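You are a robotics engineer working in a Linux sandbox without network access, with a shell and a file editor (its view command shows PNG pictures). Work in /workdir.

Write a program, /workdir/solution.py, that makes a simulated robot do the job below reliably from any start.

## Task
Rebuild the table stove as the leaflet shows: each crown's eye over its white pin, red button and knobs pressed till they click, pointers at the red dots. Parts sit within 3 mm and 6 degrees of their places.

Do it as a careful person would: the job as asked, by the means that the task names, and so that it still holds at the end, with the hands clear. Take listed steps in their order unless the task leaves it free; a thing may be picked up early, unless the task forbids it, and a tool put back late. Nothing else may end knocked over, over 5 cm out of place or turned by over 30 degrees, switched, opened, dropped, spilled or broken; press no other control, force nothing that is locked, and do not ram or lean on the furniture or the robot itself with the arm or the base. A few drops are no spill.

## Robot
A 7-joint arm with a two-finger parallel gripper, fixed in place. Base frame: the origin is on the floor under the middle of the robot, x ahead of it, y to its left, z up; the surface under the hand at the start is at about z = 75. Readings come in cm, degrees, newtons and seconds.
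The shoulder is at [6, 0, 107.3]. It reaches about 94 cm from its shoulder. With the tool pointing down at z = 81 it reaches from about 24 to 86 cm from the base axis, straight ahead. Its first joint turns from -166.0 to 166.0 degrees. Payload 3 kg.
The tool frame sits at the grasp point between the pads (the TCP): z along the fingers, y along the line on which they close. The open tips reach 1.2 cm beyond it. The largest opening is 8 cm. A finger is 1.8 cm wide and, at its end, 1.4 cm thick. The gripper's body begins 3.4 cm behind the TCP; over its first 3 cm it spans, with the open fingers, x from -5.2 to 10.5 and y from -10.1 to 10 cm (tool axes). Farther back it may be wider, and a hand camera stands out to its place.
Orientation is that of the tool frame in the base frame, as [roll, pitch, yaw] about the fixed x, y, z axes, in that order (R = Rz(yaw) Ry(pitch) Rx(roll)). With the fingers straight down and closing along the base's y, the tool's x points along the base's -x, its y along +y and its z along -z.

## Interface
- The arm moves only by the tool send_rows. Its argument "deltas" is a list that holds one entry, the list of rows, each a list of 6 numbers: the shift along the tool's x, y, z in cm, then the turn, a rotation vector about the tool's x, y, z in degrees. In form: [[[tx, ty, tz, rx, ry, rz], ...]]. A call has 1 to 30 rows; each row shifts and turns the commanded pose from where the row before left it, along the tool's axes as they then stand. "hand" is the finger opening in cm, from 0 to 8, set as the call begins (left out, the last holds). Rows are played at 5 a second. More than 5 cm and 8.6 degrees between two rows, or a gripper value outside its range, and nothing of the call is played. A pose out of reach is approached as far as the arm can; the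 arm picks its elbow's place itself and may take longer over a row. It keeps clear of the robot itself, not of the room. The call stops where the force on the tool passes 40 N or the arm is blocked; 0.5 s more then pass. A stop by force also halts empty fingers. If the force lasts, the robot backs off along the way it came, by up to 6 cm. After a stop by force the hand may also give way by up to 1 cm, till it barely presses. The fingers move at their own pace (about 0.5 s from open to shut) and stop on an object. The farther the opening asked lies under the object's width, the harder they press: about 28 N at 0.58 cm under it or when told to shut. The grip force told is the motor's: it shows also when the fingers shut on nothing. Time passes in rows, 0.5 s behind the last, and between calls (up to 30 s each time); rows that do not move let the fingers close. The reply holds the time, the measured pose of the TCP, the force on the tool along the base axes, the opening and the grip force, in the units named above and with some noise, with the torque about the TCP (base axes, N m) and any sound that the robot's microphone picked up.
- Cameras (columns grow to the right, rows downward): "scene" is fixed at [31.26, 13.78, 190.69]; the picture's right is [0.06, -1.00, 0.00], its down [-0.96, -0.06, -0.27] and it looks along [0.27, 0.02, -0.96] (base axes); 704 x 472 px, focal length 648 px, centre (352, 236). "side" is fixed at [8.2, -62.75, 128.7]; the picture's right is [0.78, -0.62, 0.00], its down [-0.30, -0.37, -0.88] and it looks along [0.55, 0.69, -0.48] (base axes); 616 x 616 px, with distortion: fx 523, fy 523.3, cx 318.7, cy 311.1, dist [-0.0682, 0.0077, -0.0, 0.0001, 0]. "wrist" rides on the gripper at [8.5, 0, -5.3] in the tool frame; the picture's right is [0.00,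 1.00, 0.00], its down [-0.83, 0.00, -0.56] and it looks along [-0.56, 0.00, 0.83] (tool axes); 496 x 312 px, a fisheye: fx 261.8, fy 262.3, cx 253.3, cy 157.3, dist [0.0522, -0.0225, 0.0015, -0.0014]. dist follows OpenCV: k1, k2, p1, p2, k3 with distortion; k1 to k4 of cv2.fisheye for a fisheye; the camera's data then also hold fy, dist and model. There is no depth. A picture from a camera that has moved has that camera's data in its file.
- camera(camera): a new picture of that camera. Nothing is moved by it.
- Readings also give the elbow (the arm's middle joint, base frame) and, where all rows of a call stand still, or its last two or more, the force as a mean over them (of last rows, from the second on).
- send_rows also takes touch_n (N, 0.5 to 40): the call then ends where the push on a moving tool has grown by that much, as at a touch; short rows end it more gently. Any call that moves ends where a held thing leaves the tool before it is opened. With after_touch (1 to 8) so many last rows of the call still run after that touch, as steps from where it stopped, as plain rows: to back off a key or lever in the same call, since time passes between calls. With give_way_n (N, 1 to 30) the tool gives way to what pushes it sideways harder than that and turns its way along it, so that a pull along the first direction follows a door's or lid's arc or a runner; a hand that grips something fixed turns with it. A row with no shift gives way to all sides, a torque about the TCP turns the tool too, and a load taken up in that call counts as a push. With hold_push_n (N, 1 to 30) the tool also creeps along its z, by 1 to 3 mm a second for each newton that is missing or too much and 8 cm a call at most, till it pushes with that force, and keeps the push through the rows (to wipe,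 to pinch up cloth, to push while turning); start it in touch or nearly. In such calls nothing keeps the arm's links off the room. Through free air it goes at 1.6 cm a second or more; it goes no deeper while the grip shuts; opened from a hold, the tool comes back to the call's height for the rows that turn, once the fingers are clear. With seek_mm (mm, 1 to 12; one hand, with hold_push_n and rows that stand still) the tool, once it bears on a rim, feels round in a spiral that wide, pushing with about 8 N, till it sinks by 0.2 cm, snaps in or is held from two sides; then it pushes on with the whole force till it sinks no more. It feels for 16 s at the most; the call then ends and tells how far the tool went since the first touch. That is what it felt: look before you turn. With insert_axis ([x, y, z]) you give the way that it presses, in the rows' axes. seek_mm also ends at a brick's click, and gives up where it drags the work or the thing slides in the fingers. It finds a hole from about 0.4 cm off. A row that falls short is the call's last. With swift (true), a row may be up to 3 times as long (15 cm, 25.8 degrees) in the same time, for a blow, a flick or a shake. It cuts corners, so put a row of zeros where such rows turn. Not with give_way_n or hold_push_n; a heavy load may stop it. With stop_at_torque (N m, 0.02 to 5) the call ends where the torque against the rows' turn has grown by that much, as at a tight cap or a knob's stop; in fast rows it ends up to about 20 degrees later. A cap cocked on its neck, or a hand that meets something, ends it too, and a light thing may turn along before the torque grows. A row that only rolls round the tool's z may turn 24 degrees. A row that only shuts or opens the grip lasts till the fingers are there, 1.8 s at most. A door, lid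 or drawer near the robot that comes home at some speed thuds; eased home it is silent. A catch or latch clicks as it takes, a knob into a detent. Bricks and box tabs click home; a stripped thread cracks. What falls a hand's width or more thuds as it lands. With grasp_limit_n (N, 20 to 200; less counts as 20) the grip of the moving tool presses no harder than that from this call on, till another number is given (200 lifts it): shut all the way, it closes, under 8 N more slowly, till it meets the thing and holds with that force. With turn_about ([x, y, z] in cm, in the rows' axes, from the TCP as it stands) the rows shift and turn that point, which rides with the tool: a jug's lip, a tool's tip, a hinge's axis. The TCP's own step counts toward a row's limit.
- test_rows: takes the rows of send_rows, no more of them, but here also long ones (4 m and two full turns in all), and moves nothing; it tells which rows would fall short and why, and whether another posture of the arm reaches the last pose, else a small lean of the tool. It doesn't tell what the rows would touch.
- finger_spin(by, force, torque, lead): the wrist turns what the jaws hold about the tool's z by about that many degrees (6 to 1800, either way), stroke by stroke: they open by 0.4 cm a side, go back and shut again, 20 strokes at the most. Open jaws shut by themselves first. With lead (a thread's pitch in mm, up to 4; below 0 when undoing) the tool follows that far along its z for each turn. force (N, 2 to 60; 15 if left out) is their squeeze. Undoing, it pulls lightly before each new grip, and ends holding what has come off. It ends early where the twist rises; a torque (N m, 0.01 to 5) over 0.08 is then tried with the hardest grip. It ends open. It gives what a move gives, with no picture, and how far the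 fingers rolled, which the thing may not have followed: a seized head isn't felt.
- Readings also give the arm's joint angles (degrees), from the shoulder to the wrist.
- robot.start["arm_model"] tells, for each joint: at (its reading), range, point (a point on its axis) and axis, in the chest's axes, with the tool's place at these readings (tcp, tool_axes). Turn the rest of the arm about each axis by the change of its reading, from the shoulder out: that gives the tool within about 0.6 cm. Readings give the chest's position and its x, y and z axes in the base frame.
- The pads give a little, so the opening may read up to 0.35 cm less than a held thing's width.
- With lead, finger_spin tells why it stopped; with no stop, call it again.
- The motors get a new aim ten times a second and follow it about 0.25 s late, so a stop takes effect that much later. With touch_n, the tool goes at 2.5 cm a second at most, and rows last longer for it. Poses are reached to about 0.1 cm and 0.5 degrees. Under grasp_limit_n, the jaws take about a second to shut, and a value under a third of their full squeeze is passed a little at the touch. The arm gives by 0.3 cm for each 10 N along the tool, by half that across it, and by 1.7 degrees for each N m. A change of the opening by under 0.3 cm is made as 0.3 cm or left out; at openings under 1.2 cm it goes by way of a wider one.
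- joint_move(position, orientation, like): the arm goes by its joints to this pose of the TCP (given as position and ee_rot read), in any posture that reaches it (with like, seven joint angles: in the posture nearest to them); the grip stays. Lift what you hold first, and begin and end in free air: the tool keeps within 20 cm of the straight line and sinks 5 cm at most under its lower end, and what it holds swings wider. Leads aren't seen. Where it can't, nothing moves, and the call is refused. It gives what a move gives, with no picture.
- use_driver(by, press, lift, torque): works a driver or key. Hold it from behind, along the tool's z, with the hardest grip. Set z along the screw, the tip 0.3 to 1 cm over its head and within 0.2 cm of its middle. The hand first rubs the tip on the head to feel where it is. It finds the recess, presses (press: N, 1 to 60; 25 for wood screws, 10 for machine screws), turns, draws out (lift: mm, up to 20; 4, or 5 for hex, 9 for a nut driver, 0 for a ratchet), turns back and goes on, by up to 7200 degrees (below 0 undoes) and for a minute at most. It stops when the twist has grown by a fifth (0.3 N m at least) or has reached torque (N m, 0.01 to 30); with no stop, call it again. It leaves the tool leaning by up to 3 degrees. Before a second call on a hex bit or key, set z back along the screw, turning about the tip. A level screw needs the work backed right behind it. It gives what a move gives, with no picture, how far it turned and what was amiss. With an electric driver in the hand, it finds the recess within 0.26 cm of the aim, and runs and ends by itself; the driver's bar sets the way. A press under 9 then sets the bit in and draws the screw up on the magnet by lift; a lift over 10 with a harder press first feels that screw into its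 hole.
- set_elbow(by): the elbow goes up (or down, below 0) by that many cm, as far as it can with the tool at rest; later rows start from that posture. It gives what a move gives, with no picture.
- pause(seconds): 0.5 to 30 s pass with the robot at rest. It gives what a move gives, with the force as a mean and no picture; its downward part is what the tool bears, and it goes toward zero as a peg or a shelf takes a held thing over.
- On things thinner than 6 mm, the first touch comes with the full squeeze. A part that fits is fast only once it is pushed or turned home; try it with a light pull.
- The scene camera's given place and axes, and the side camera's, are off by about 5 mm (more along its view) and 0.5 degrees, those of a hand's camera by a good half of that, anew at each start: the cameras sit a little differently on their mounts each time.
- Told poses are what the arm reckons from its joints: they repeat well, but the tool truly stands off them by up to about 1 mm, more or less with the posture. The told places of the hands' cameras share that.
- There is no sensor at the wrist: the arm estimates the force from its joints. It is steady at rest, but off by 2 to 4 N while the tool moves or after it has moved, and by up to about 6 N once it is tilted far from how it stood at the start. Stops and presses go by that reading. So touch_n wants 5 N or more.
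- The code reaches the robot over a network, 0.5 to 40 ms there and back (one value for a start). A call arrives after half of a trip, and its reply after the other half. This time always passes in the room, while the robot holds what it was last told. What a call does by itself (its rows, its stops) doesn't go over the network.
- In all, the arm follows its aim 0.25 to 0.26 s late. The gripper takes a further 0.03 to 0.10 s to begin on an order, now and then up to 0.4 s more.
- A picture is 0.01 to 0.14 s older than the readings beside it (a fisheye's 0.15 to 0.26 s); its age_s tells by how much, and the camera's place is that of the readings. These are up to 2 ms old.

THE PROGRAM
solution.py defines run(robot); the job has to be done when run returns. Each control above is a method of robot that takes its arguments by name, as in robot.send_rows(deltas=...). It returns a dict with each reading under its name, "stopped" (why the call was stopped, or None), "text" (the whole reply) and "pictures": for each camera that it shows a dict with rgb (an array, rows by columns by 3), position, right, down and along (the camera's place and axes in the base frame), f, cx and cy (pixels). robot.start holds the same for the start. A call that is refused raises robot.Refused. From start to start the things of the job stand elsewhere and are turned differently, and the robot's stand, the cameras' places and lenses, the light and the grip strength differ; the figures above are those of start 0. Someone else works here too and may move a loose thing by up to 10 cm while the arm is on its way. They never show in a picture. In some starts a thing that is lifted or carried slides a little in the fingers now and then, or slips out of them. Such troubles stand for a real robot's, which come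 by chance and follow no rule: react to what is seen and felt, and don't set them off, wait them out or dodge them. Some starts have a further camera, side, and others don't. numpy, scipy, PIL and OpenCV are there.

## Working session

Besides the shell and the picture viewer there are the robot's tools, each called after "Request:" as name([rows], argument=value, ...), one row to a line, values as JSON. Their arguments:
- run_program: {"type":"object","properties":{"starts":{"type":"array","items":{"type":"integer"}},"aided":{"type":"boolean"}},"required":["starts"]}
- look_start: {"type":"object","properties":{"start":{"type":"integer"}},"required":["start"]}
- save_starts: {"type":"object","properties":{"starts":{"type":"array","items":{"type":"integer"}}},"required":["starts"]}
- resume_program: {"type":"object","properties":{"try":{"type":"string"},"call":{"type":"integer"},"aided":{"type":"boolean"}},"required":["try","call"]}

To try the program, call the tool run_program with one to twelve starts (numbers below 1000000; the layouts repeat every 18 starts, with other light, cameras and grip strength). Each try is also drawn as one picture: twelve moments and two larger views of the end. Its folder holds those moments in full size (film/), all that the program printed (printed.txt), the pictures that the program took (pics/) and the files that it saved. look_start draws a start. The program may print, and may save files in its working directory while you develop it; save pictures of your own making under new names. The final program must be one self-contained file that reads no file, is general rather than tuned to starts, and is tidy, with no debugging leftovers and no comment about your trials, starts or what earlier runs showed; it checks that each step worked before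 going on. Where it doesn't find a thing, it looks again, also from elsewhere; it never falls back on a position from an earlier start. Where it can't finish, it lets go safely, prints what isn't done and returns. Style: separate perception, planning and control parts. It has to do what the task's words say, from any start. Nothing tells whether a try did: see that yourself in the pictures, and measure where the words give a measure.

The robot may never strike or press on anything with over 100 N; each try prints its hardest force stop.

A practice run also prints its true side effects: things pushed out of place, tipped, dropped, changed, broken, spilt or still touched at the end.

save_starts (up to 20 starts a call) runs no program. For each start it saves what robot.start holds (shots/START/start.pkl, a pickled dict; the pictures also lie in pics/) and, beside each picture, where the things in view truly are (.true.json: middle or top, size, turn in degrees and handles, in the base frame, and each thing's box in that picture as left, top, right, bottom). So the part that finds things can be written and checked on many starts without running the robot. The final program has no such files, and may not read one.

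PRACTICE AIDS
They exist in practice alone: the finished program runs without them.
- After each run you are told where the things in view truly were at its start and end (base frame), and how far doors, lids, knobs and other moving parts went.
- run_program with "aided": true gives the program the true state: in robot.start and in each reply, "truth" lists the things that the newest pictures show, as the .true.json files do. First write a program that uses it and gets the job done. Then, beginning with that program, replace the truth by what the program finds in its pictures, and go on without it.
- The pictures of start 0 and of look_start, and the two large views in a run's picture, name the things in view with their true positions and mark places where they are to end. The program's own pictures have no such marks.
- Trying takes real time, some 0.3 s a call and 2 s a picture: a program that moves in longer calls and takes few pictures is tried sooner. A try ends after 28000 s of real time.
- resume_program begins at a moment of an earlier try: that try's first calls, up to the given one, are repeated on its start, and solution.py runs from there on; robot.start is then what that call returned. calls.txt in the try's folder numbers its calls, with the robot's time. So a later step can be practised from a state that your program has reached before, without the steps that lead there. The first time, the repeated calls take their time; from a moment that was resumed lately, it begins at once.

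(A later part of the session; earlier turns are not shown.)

```bash
cd /workdir; ls; ls runs | tail -30; wc -l src/*; cat build.sh; cat src/0_head.py src/a_geometry.py src/b_models.py src/c_camera.py
```

```text
build.sh
dev
pics
runs
shots
solution.py
src
start0
v
018_start1
019_start1
020_start15
021_start15
022_start3
022_start4
022_start5
022_start6
022_start8
022_start9
023_start10
023_start11
023_start12
023_start4
023_start6
023_start9
024_start6
025_start6
026_start10
027_start12
028_start10
028_start12
028_start14
028_start16
028_start17
028_start6
029_start1
029_start15
029_start2
029_start7
   19 src/0_head.py
  285 src/a_geometry.py
  144 src/b_models.py
  261 src/c_camera.py
  374 src/d_perception.py
  360 src/e_planning.py
  134 src/f_control.py
  483 src/g_task.py
 2060 total
#!/bin/bash
cd /workdir
python - "$@" <<'P'
import glob,sys
parts=[open(f).read().strip('\n') for f in sorted(glob.glob('src/*.py'))]
if len(sys.argv)>1: parts.append(open('dev/tail.py').read())
open('solution.py','w').write('\n\n\n'.join(parts)+'\n')
P
python -c "
import time;t=time.time()
import solution;print('import',round(time.time()-t,1))"
"""Rebuild the table stove in the leaflet's order.

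The things are found by fitting edge models to the pictures of the scene camera
and the wrist camera.  Each part is taken with a grasp that also suits its seat,
measured in the hand, seated by touch and checked by sight.
"""

import collections
import copy
import functools
import itertools
import math
from typing import NamedTuple

import cv2
import numpy as np
from numpy.lib.stride_tricks import sliding_window_view
from scipy.ndimage import maximum_filter1d
from scipy.spatial.transform import Rotation
# ============================================================================
# Geometry: rigid poses and solids (lengths in cm, poses as 4 x 4 matrices)
# ============================================================================

UP = np.array([0.0, 0.0, 1.0])


def pose(position=(0, 0, 0), rotation=None):
    T = np.eye(4)
    T[:3, 3] = position
    if rotation is not None:
        T[:3, :3] = rotation
    return T


def shift(x=0.0, y=0.0, z=0.0):
    return pose((x, y, z))


def turn(axis, degrees):
    """Rotation about the coordinate axis "x", "y" or "z"."""
    c, s = math.cos(math.radians(degrees)), math.sin(math.radians(degrees))
    i, j = {"x": (1, 2), "y": (2, 0), "z": (0, 1)}[axis]
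    T = np.eye(4)
    T[i, i], T[i, j], T[j, i], T[j, j] = c, -s, s, c
    return T


def twist(vector):
    """Pose from a shift and a rotation vector in radians."""
    return pose(vector[:3], Rotation.from_rotvec(vector[3:]).as_matrix())


def untwist(T):
    return np.r_[T[:3, 3], Rotation.from_matrix(T[:3, :3]).as_rotvec()]


def rigid(T):
    """The pose without the rounding errors that long products gather."""
    return twist(untwist(T))


def inverse(T):
    return pose(-T[:3, :3].T @ T[:3, 3], T[:3, :3].T)


def carry(T, points):
    return np.asarray(points) @ T[:3, :3].T + T[:3, 3]


def unit(v):
    return v / (np.linalg.norm(v, axis=-1, keepdims=True) + 1e-12)


def gap(A, B):
    """Distance (cm) and angle (degrees) between two poses."""
    d = untwist(inverse(A) @ B)
    return np.linalg.norm(d[:3]), math.degrees(np.linalg.norm(d[3:]))


def angle_between(a, b):
    return math.degrees(math.acos(np.clip(unit(a) @ unit(b), -1, 1)))


def lean_of(T):
    return angle_between(T[:3, 2], UP)


def yaw_of(T):
    return math.degrees(math.atan2(T[1, 0] - T[0, 1], T[0, 0] + T[1, 1]))


def wrap(degrees, period=360.0):
    return (degrees + period / 2) % period - period / 2


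def blend(A, B, share):
    return A @ twist(untwist(inverse(A) @ B) * share)


def spread(length, step):
    """Evenly spaced shares of an interval, about one step apart."""
    n = max(1, int(length / step + 0.6))
    return (np.arange(n) + 0.5) / n


class Solid:
    """A piece of a model, placed by `frame`.

    `tone` tells whether its outline is darker (-1) or lighter (+1) than what
    lies behind it (0: either); `trust` weighs its edges in a fit.  `edges`
    gives rows of point, tangent, outward direction and an outline flag.
    """

    def __init__(self, frame, tone, trust):
        self.frame = np.eye(4) if frame is None else frame
        self.back = inverse(self.frame)
        self.tone, self.trust = tone, trust

    def moved(self, T):
        solid = copy.copy(self)
        solid.frame, solid.back = T @ self.frame, inverse(T @ self.frame)
        return solid


class Lathe(Solid):
    """A turned solid; its (radius, height) profile runs counter-clockwise."""

    def __init__(self, profile, frame=None, tone=0, trust=1.0, creases=()):
        super().__init__(frame, tone, trust)
        self.start = np.array(profile, float)
        self.run = np.roll(self.start, -1, axis=0) - self.start
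        self.normal = unit(self.run[:, ::-1] * [1, -1])
        self.creases = creases
        low, high = self.start[:, 1].min(), self.start[:, 1].max()
        self.middle = np.array([0, 0, (low + high) / 2])
        self.bound = math.hypot(self.start[:, 0].max(), (high - low) / 2)

    def edges(self, eye, step):
        rows = []
        for k, (r, z) in enumerate(self.start):
            if r > 0:
                rows.append(self._rim(k, r, z, eye, step))
            if abs(self.run[k, 1]) > 1e-6 and r + self.run[k, 0] / 2 > 0:
                rows.append(self._limbs(k, eye, step))
        return np.vstack(rows)

    def _rim(self, k, r, z, eye, step):
        a = 2 * np.pi * spread(max(2 * np.pi * r, 10 * step), step)
        radial = np.c_[np.cos(a), np.sin(a), 0 * a]
        point = radial * r + UP * z
        n0, n1 = (radial * n[0] + UP * n[1] for n in (self.normal[k - 1], self.normal[k]))
        front0, front1 = (np.sum(n * (eye - point), axis=1) > 0 for n in (n0, n1))
        outline = front0 != front1
        keep = outline | (front0 & front1 & (k in self.creases))
        along = np.c_[-radial[:, 1], radial[:, 0], 0 * a]
        return np.c_[point, along, unit(n0 + n1), outline][keep]

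    def _limbs(self, k, eye, step):
        (r, z), (nr, nz) = self.start[k], self.normal[k]
        cosine = (nr * r + nz * (z - eye[2])) / (nr * math.hypot(*eye[:2]) + 1e-9)
        length = np.linalg.norm(self.run[k])
        if abs(cosine) >= 1 or nr < 0 or length < step / 2:
            return np.empty((0, 10))
        rows, share = [], spread(length, step)[:, None]
        for side in (-1, 1):
            a = math.atan2(eye[1], eye[0]) + side * math.acos(cosine)
            radial = np.array([math.cos(a), math.sin(a), 0])
            run = radial * self.run[k, 0] + UP * self.run[k, 1]
            rest = np.r_[unit(run), radial * nr + UP * nz, 1]
            rows.append(np.c_[radial * r + UP * z + share * run, np.tile(rest, (len(share), 1))])
        return np.vstack(rows)

    def hides(self, points, eye):
        """Which points the solid hides from the eye."""
        p, d = points[:, :, None], (eye - points)[:, :, None]
        (r0, z0), (dr, dz) = self.start.T, self.run.T
        dz = np.where(np.abs(dz) < 1e-4, 1e-4, dz)
        a, b = r0 + dr / dz * (p[:, 2] - z0), dr / dz * d[:, 2]
        qa = d[:, 0] ** 2 + d[:, 1] ** 2 - b * b
        qb = p[:, 0] * d[:, 0] + p[:, 1] * d[:, 1] - a * b
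        square = qb * qb - qa * (p[:, 0] ** 2 + p[:, 1] ** 2 - a * a)
        root = np.sqrt(np.maximum(square, 0))
        hit = np.zeros(len(points), bool)
        for sign in (-1, 1):
            t = (sign * root - qb) / (qa + 1e-12)
            share = (p[:, 2] + t * d[:, 2] - z0) / dz
            hit |= ((square > 0) & (t > 0) & (t < 1) & (share >= 0) & (share <= 1)).any(axis=1)
        return hit

    def distance(self, points):
        """Signed distance of points from the surface."""
        q = np.c_[np.hypot(points[:, 0], points[:, 1]), points[:, 2]][:, None] - self.start
        share = np.clip((q * self.run).sum(2) / (self.run ** 2).sum(1), 0, 1)
        far = np.linalg.norm(q - share[:, :, None] * self.run, axis=2)
        far[:, self.start[:, 0] + self.run[:, 0] / 2 <= 0] = np.inf
        rise = q[:, :, 1] / np.where(self.run[:, 1] == 0, 1e-12, self.run[:, 1])
        crossings = ((rise >= 0) & (rise < 1) & (q[:, :, 0] < rise * self.run[:, 0])).sum(1)
        return far.min(1) * np.where(crossings % 2, -1, 1)

    def skin(self, step):
        """Points spread over the surface."""
        rows = []
        for start, run in zip(self.start, self.run):
            count = math.ceil(np.linalg.norm(run) / step)
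            for r, z in start + np.arange(count)[:, None] / count * run:
                a = 2 * np.pi * spread(2 * np.pi * r + step, step)
                rows.append(np.c_[r * np.cos(a), r * np.sin(a), z + 0 * a])
        return np.vstack(rows)


class Box(Solid):
    """A box between two corners of its frame."""

    def __init__(self, low, high, frame=None, tone=0, trust=1.0, creases=False):
        super().__init__(frame, tone, trust)
        self.middle = (np.array(high, float) + low) / 2
        self.half = np.abs(np.array(high, float) - low) / 2
        self.bound = np.linalg.norm(self.half)
        self.creases = creases

    def edges(self, eye, step):
        rows, axes = [np.empty((0, 10))], np.eye(3)
        for k, si, sj in itertools.product(range(3), (-1, 1), (-1, 1)):
            i, j = (k + 1) % 3, (k + 2) % 3
            out = si * axes[i] + sj * axes[j]
            centre = self.middle + out * self.half
            front_i, front_j = si * (eye - centre)[i] > 0, sj * (eye - centre)[j] > 0
            outline = front_i != front_j
            if (outline or (front_i and self.creases)) and self.half[k] > step / 4:
                offset = (2 * spread(2 * self.half[k], step) - 1)[:, None] * self.half[k]
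                rest = np.r_[axes[k], unit(out), outline]
                rows.append(np.c_[centre + offset * axes[k], np.tile(rest, (len(offset), 1))])
        return np.vstack(rows)

    def hides(self, points, eye):
        d = eye - points
        d[np.abs(d) < 1e-9] = 1e-9
        t0, t1 = (self.middle - self.half - points) / d, (self.middle + self.half - points) / d
        enter, leave = np.minimum(t0, t1).max(1), np.maximum(t0, t1).min(1)
        return (enter < leave) & (leave > 0) & (enter < 1)

    def distance(self, points):
        q = np.abs(points - self.middle) - self.half

    def skin(self, step):
        ticks = [np.linspace(-1, 1, math.ceil(2 * h / step) + 1) for h in self.half]
        grid = np.stack(np.meshgrid(*ticks), -1).reshape(-1, 3)
        return self.middle + grid[np.abs(grid).max(1) > 0.999] * self.half


def disc(radius, low, high, **look):
    return Lathe([(0, low), (radius, low), (radius, high), (0, high)], **look)


def tube(inner, outer, low, high, **look):
    return Lathe([(inner, low), (outer, low), (outer, high), (inner, high)], **look)


class Model:
    """Solids that move as one."""

    def __init__(self, solids):
        self.solids = solids
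        self.centres = np.array([carry(s.frame, s.middle) for s in solids])
        self.bounds = np.array([s.bound for s in solids])
        self.bound = (np.linalg.norm(self.centres, axis=1) + self.bounds).max()

    def edges(self, eye, step):
        """Edge samples facing the eye: point, tangent, outward, tone, trust."""
        rows = []
        for s in self.solids:
            if s.trust > 0:
                e, R = s.edges(carry(s.back, eye), step), s.frame[:3, :3]
                rows.append(np.c_[carry(s.frame, e[:, :3]), e[:, 3:6] @ R.T, e[:, 6:9] @ R.T,
                                  e[:, 9] * s.tone, s.trust * (0.5 + 0.5 * e[:, 9])])
        return np.vstack(rows)

    def hides(self, points, eye):
        hidden = np.zeros(len(points), bool)
        rays, offsets = unit(points - eye), self.centres - eye
        aside = (offsets ** 2).sum(1) - (rays @ offsets.T) ** 2
        for s, near in zip(self.solids, (aside < self.bounds ** 2).T):
            near = near & ~hidden
            if near.any():
                hidden[near] = s.hides(carry(s.back, points[near]), carry(s.back, eye))
        return hidden

    def distance(self, points, limit):
        """Distance of each point from the model, up to a limit."""
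        least = np.full(len(points), float(limit))
        for s, centre in zip(self.solids, self.centres):
            near = ((points - centre) ** 2).sum(1) < (s.bound + limit) ** 2
            if near.any():
                least[near] = np.minimum(least[near], s.distance(carry(s.back, points[near])))
        return least

    def skin(self, step):
        return np.vstack([carry(s.frame, s.skin(step)) for s in self.solids])


@functools.cache
def cloud_of(model, step):
    return model.skin(step)
# ============================================================================
# Models: the stove, its parts, the things around it and the hand
# ============================================================================
# The stove's frame lies in the middle of its top, y towards the burners.  A
# part's frame lies in the middle of its foot, y towards its eye or pointer.

TABLE_LEVEL = 75.0
STOVE_HALF, STOVE_HEIGHT = np.array([18.0, 12.0]), 5.55
BOARD_HALF, BOARD_HEIGHT = np.array([43.0, 16.5]), 1.2
LARGE_BURNER, SMALL_BURNER = shift(-8.8, 3.3), shift(8.8, 3.3)
KNOB_SPINDLES, BUTTON_SPINDLE = (shift(-8.8, -8.4), shift(8.8, -8.4)), shift(0, -8.4)
QUARTERS = [turn("z", angle) for angle in (45, 135, 225, 315)]


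def burner(frame, cup, bore, pin):
    cup_profile = [(bore, 0.4), (cup, 0.4), (cup, 1.4), (bore, 1.4)]
    return [disc(3.9, 0, 0.4, frame=frame, tone=-1),
            Lathe(cup_profile, frame, trust=0.6, creases=(2, 3)),
            disc(0.22, 0.4, 2.0, frame=frame @ shift(y=pin), trust=0.6),
            *(tube(0.475, 0.8, 0, 0.7, frame=frame @ q @ shift(7), tone=-1) for q in QUARTERS)]


def spindle(frame, height):
    return Lathe([(0, 0), (0.3, 0), (0.3, height - 0.1), (0.2, height), (0, height)], frame, tone=-1)


def dial(frame):
    dots = ((90, 2.75, 0.46), (150, 2.55, 0.27), (185, 2.55, 0.2), (220, 2.55, 0.155))
    return [spindle(frame, 1.4),
            *(disc(r, 0, 0.02, frame=frame @ turn("z", a) @ shift(d), tone=-1) for a, d, r in dots)]


def slab(half, low, high, **look):
    return Box((*-half, low), (*half, high), **look)


FITTINGS = Model([*burner(LARGE_BURNER, 2.2, 1.6, 3.3), *burner(SMALL_BURNER, 1.8, 1.21, 2.6),
                  *dial(KNOB_SPINDLES[0]), *dial(KNOB_SPINDLES[1]), spindle(BUTTON_SPINDLE, 1.0)])
STOVE_BODY = Model([slab(STOVE_HALF, -STOVE_HEIGHT, 0), Box((10.3, 12, -4), (11.7, 13.8, -1.6), trust=0)])
STOVE_SKETCH = Model([*FITTINGS.solids, slab(STOVE_HALF, -0.4, -0.1)])
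BOARD = Model([slab(BOARD_HALF, -BOARD_HEIGHT, 0)])
LEAFLET = Model([Box((-21, 0, -0.2), (21, 31, 0), turn("x", 62))])


def ring_solids():
    profile = [(4.07, 0), (5.15, 0), (5.965, 1.55), (5.71, 1.55), (4.93, 0.25), (4.07, 0.25)]
    return [Lathe(profile, creases=(2, 3, 4, 5))]


def crown_solids(radius, spigot, hole, eye):
    profile = [(0, 0), (spigot, 0), (spigot, 0.9), (radius, 0.9), (radius, 1.3), (radius - 0.025, 2.1),
< truncated lines 416-470 >
...1.07, 0.86, 2.6), is_brass, 360)
LARGE_LID = Kind("large lid", lid_solids(2.79, 1.15), is_neutral)
SMALL_LID = Kind("small lid", lid_solids(2.09, 0.77), is_neutral)
SUPPORT = Kind("pan support", support_solids(), is_neutral, 90)
KNOB = Kind("knob", knob_solids(), is_neutral, 360)
BUTTON = Kind("red button", button_solids(), is_red)

LEAFLET_STEPS = [
    ("left drip ring", RING, LARGE_BURNER), ("right drip ring", RING, SMALL_BURNER),
    ("large crown", LARGE_CROWN, LARGE_BURNER @ shift(z=0.45)),
    ("small crown", SMALL_CROWN, SMALL_BURNER @ shift(z=0.45)),
    ("large lid", LARGE_LID, LARGE_BURNER @ shift(z=1.78)),
    ("small lid", SMALL_LID, SMALL_BURNER @ shift(z=1.78)),
    ("left pan support", SUPPORT, LARGE_BURNER), ("right pan support", SUPPORT, SMALL_BURNER),
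    ("left knob", KNOB, KNOB_SPINDLES[0]), ("right knob", KNOB, KNOB_SPINDLES[1]),
    ("red button", BUTTON, BUTTON_SPINDLE)]


@functools.cache
def fingers(opening):
    sides = [(s * opening / 2, s) for s in (-1, 1)]
    return Model([*(Box((-0.9, y, -0.6), (0.9, y + 1.4 * s, 1.2)) for y, s in sides),
                  *(Box((-1.05, y + 0.8 * s, -3.4), (1.05, y + 2.65 * s, -0.6)) for y, s in sides)])


def finger_shadow(opening):
    """The fingers with a margin, for masking them out of pictures."""
    sides = [(s * opening / 2, s) for s in (-1, 1)]
    return Model([*(Box((-1.0, y - 0.1 * s, -1.2), (1.0, y + 1.55 * s, 1.3)) for y, s in sides),
                  *(Box((-1.2, y + 0.3 * s, -4.0), (1.2, y + 2.9 * s, -0.8)) for y, s in sides)])


PALM = Model([Box((-2.05, -10.2, -6.5), (2.05, 10.2, -3.4)),
              Box((-2.5, -10.3, -13.5), (2.5, 10.3, -6.5)),
              Box((-5.2, -1.5, -8.3), (-2.5, 1.5, -4.6)),
              Box((-1.4, -1.4, -2.7), (1.4, 1.4, 0.2), shift(8.6, 0, -5.45) @ turn("y", -34.3)),
              Box((2.5, -0.6, -9.8), (9, 0.6, -6.5)),
              Box((-3.7, -9.5, -14.5), (3.7, 0, -10.3)),
              disc(4.7, -30, -10.3)])
# ============================================================================
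# Perception: pictures, and fitting a model's edges to them
# ============================================================================

GAMMA = 2.2
EDGE_NOISE = 0.6
FINE = (5, 3.5, 2.5, 2, 1.5)  # pixels within which edges are sought, round by round
COARSE, SWEEPING = (6, 5, 4, 3, 2, 1.5), (14, 10, 7, *FINE)
GREY_AND_HUES = np.array([[1 / 3, 0.6, 0.35], [1 / 3, 0.0, -0.7], [1 / 3, -0.6, 0.35]], np.float32)


class View:
    """A picture, the camera that took it, and what is known to block it."""

    def __init__(self, picture, correction=None):
        self.rgb = np.asarray(picture["rgb"], np.float32)
        self.told = pose(picture["position"],
                         Rotation.from_matrix(np.column_stack(
                             [picture["right"], picture["down"], picture["along"]])).as_matrix())
        self.place(self.told if correction is None else self.told @ correction)
        self.focal = np.array([picture["f"], picture.get("fy", picture["f"])])
        self.centre = np.array([picture["cx"], picture["cy"]]) - 0.5
        self.fisheye = picture.get("model") == "fisheye"
        dist = np.r_[picture.get("dist", []), np.zeros(5)]
        self.radial = dist[:4] if self.fisheye else np.r_[dist[[0, 1, 4]], 0]
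        self.blockers, self.veil, self.fields = [], None, {}
        self.signal = cv2.GaussianBlur((self.rgb / 255) ** GAMMA, (0, 0), 0.7) @ GREY_AND_HUES
        grey = cv2.GaussianBlur(self.rgb.mean(2), (0, 0), 0.7)
        self.grain = float(np.median(np.abs(np.diff(grey, axis=1)))) + 0.15

    def place(self, frame):
        self.frame, self.back, self.eye = frame, inverse(frame), frame[:3, 3]

    def behind(self, bodies):
        """The same view with further bodies, as (model, pose), in the way."""
        view = copy.copy(self)
        view.blockers = [*self.blockers, *bodies]
        return view

    def veiled(self, mask):
        """The same view with the masked pixels counting as hidden."""
        view = copy.copy(self)
        view.veil = mask
        return view

    def distortion(self, radius):
        s, k = radius * radius, self.radial
        return 1 + s * (k[0] + s * (k[1] + s * (k[2] + s * k[3])))

    def project(self, points):
        p = carry(self.back, points)
        aside = np.hypot(p[..., 0], p[..., 1]) + 1e-9
        angle = np.arctan2(aside, p[..., 2])
        radius = np.minimum(angle, 1.5) if self.fisheye else np.tan(np.minimum(angle, 0.96))
        return p[..., :2] * (radius * self.distortion(radius) / aside)[..., None] * self.focal + self.centre

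    def at_level(self, pixels, level):
        """The points at a height that the pixels show."""
        offset = (np.asarray(pixels) - self.centre) / self.focal
        radius = seen = np.linalg.norm(offset, axis=-1, keepdims=True)
        for _ in range(6):
            radius = seen / self.distortion(radius)
        angle = radius if self.fisheye else np.arctan(radius)
        rays = np.concatenate([unit(offset) * np.sin(angle), np.cos(angle)], axis=-1) @ self.frame[:3, :3].T
        return self.eye + rays * (level - self.eye[2]) / np.minimum(rays[..., 2:], -0.05)

    def contains(self, pixels, margin=4):
        size = np.array(self.rgb.shape[1::-1])
        return ((pixels > margin) & (pixels < size - 1 - margin)).all(axis=-1)

    def pick(self, image, points):
        """The values of an image, as large as the picture, where the points appear."""
        columns, rows = np.round(self.project(points)).astype(int).T
        return image[rows, columns]

    def sees(self, points):
        seen = self.contains(self.project(points))
        if self.veil is not None:
            seen[seen] = ~self.pick(self.veil, points[seen])
        for model, T in self.blockers:
            if seen.any():
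                back = inverse(T)
                seen[seen] = ~model.hides(carry(back, points[seen]), carry(back, self.eye))
        return seen

    def pixel_size(self, point):
        return np.linalg.norm(point - self.eye) / self.focal[0]

    def brush(self, size):
        """A round kernel that is about `size` cm wide on the table in the middle of the picture."""
        width = 2 * max(1, round(size / 2 / self.pixel_size(self.at_level(self.centre, TABLE_LEVEL)))) + 1
        return cv2.getStructuringElement(cv2.MORPH_ELLIPSE, (width, width))

    def field(self, stride):
        """Edge directions at every stride-th pixel, as complex numbers of doubled angle."""
        if stride not in self.fields:
            image = cv2.GaussianBlur(self.rgb, (0, 0), 0.6 * stride)[::stride, ::stride] @ GREY_AND_HUES
            gx, gy = (cv2.Sobel(image, cv2.CV_32F, dx, 1 - dx) / 8 for dx in (1, 0))
            z = ((gx + 1j * gy) ** 2).sum(2)
            z /= np.abs(z) + (2.0 + self.grain / stride) ** 2
            self.fields[stride] = cv2.GaussianBlur(z.real, (0, 0), 0.6) + 1j * cv2.GaussianBlur(z.imag, (0, 0), 0.6)
        return self.fields[stride]


def sample(image, pixels):
    pixels = np.asarray(pixels, np.float32)
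    return cv2.remap(image, pixels, None, cv2.INTER_CUBIC, borderMode=cv2.BORDER_REPLICATE)


class Outline:
    """The edges that a model at pose T shows in a view."""

    def __init__(self, model, T, view, spacing=2.5):
        eye = carry(inverse(T), view.eye)
        e = model.edges(eye, spacing * view.pixel_size(T[:3, 3]))
        lifted = e[:, :3] + 0.02 * e[:, 6:9] + 0.03 * unit(eye - e[:, :3])
        seen = ~model.hides(lifted, eye)
        self.whole = max(1.0, e[seen, 10].sum())
        seen[seen] = view.sees(carry(T, lifted[seen]))
        self.view, e = view, e[seen]
        self.points, self.tone, self.trust = e[:, :3], e[:, 9], e[:, 10]
        pixels = self.pixels(T)
        along, out = (view.project(carry(T, self.points + 0.01 * e[:, k:k + 3])) - pixels for k in (3, 6))
        self.normal = unit(along[:, ::-1] * [1, -1])
        self.normal *= np.where((self.normal * out).sum(1) < 0, -1, 1)[:, None]
        self.merit, self.target = np.zeros(len(e)), pixels
        self.links = [(np.linalg.norm(pixels[k:] - pixels[:-k], axis=1) < (k + 0.6) * spacing)
                      & ((self.normal[k:] * self.normal[:-k]).sum(1) > 0.96) for k in (1, 2)]

    def pool(self, values):
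        """Average each sample's values with those of its neighbours along the edge."""
        total, count = values.copy(), np.ones(len(values))
        for k, linked in enumerate(self.links, 1):
            total[k:][linked] += values[:-k][linked]
            total[:-k][linked] += values[k:][linked]
            count[k:] += linked
            count[:-k] += linked
        return total / count[:, None, None], count[:, None]

    def pixels(self, T):
        return self.view.project(carry(T, self.points))

    def search(self, T, reach):
        """Find the picture's edge across each sample, up to `reach` pixels away."""
        if len(self.points) == 0:
            return self
        offsets = np.arange(-reach - 1.5, reach + 1.51, 0.5)
        pixels, along = self.pixels(T), self.normal[:, ::-1] * [1, -1]
        line = pixels[:, None] + offsets[:, None] * self.normal[:, None]
        left, mid, right = (sample(self.view.signal, line + s * along[:, None]) for s in (-1, 0, 1))
        (profile, count), (across, _) = self.pool((left + mid + right) / 3), self.pool(left - right)
        slope = profile[:, 2:] - profile[:, :-2]
        size = np.linalg.norm(slope, axis=2)
        skew = np.linalg.norm(across, axis=2)[:, 1:-1] / 2
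        level = np.maximum(profile[:, 1:-1, 0], 0.002)
        grey = 255 * level ** (1 / GAMMA)
        contrast = size * grey / (GAMMA * level) / (2 * self.view.grain / np.sqrt(count) + 0.012 * grey)
        merit = contrast ** 2 / (1 + contrast ** 2) * size ** 2 / (size ** 2 + 4 * skew ** 2 + 1e-6)
        merit *= np.where(slope[:, :, 0] * self.tone[:, None] > 0.3 * size, 0.15, 1.0)
        before, at, after = size[:, :-2], size[:, 1:-1], size[:, 2:]
        merit = merit[:, 1:-1] * ((at >= before) & (at > after))
        where = offsets[2:-2] + 0.25 * (before - after) / np.minimum(before - 2 * at + after, -1e-6)
        best = np.argmax(merit * contrast[:, 1:-1] ** 0.3 * np.exp(-(offsets[2:-2] / reach) ** 2), axis=1)
        rows = np.arange(len(best))
        self.merit = merit[rows, best]
        self.target = pixels + np.where(self.merit > 0, where[rows, best], 0)[:, None] * self.normal
        return self

    def misses(self, T):
        return ((self.target - self.pixels(T)) * self.normal).sum(1)

    def slopes(self, T, about):
        """Change of each sample's place across its edge with a twist in the model's frame `about`."""
        pixels = self.pixels(T)
        by_shift = np.column_stack([
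            ((self.view.project(carry(T, self.points + 0.01 * axis)) - pixels) * self.normal).sum(1)
            for axis in about[:3, :3].T]) / 0.01
        return np.c_[by_shift, np.cross(carry(inverse(about), self.points), by_shift)]

    def weights(self, misses, reach):
        return self.trust * self.merit / (1 + (misses / max(0.6 * reach, 0.8)) ** 2) ** 2 / EDGE_NOISE ** 2

    def agreement(self, T):
        return (self.trust * self.merit * np.exp(-(self.misses(T) / 1.0) ** 2)).sum()


class Fit(NamedTuple):
    pose: np.ndarray
    score: float


def by_score(fits):
    return sorted(fits, key=lambda f: -f.score)


def leeway(x, y, z, roll, pitch, yaw):
    """Standard deviations of a pose, in cm and degrees."""
    return np.r_[x, y, z, np.radians([roll, pitch, yaw])]


def rate(model, T, views, least=0.35):
    """Share of the model's visible edges that the pictures confirm."""
    outlines = [Outline(model, T, view).search(T, 1.5) for view in views]
    seen = max(sum(o.trust.sum() for o in outlines), least * min(o.whole for o in outlines))
    return sum(o.agreement(T) for o in outlines) / seen


def share_in_sight(model, T, views):
    """The largest share of a model's edges that one of the views could show."""
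    return max(o.trust.sum() / o.whole for o in (Outline(model, T, view) for view in views))


def fit(model, guess, views, slack, about=np.eye(4), reaches=FINE, least=0.35):
    """Move the model, within `slack` of the guess, till its edges lie on those of the pictures."""
    guess, about = rigid(guess), rigid(about)
    T, back = guess, inverse(about)
    for reach in reaches:
        outlines = [Outline(model, T, view).search(T, reach) for view in views]
        slopes = np.vstack([o.slopes(T, about) for o in outlines])
        for _ in range(2):
            misses = [o.misses(T) for o in outlines]
            weighted = slopes.T * np.concatenate([o.weights(m, reach) for o, m in zip(outlines, misses)])
            strain = untwist(back @ inverse(guess) @ T @ about) / slack ** 2
            pull = weighted @ np.concatenate(misses) - strain
            T = T @ about @ twist(np.linalg.solve(weighted @ slopes + np.diag(slack ** -2.0), pull)) @ back
    return Fit(T, rate(model, T, views, least))


def match(model, T, view, span, stride=1, peaks=1):
    """Slide the model's outline up to `span` cm over the picture; list the best places."""
    outline = Outline(model, T, view, 2.5 * stride)
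    if len(outline.points) == 0:
        return [Fit(T, 0.0)]
    reach = math.ceil(span / view.pixel_size(T[:3, 3]) / stride)
    windows = sliding_window_view(np.pad(view.field(stride), reach + 1), (2 * reach + 1,) * 2)
    columns, rows = np.round(outline.pixels(T) / stride).astype(int).T + 1
    weights = outline.trust * (outline.normal @ [1, -1j]) ** 2 / max(outline.trust.sum(), 0.6 * outline.whole)
    scores = np.tensordot(weights.astype(np.complex64), windows[rows, columns], 1).real.copy()
    rows, columns = np.nonzero(scores >= cv2.dilate(scores, np.ones((9, 9))))
    best = np.argsort(-scores[rows, columns])[:peaks]
    places = view.at_level(view.project(T[:3, 3]) + (np.c_[columns, rows][best] - reach) * stride, T[2, 3])
    return [Fit(pose(place, T[:3, :3]), float(score)) for place, score in zip(places, scores[rows, columns][best])]


def triangulate(matches, views):
    """The point nearest to each view's line of sight to its match."""
    normal, pull = np.zeros((3, 3)), np.zeros(3)
    for (T, score), view in zip(matches, views):
        ray = unit(T[:3, 3] - view.eye)
        across = (np.eye(3) - np.outer(ray, ray) + 0.05 * np.outer(UP, UP)) * max(score, 0.01) ** 2
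        normal, pull = normal + across, pull + across @ T[:3, 3]
    return np.linalg.solve(normal, pull)


def best_fits(model, guesses, views, span, slack, stride=1, keep=4, **options):
    """Match each guess, fit the most promising ones and return them, the best first."""
    matched = []
    for guess in guesses:
        matches = [match(model, guess, view, span, stride)[0] for view in views]
        matched.append(Fit(pose(triangulate(matches, views), guess[:3, :3]), sum(m.score for m in matches)))
    return by_score(fit(model, T, views, slack, **options) for T, _ in by_score(matched)[:keep])
```

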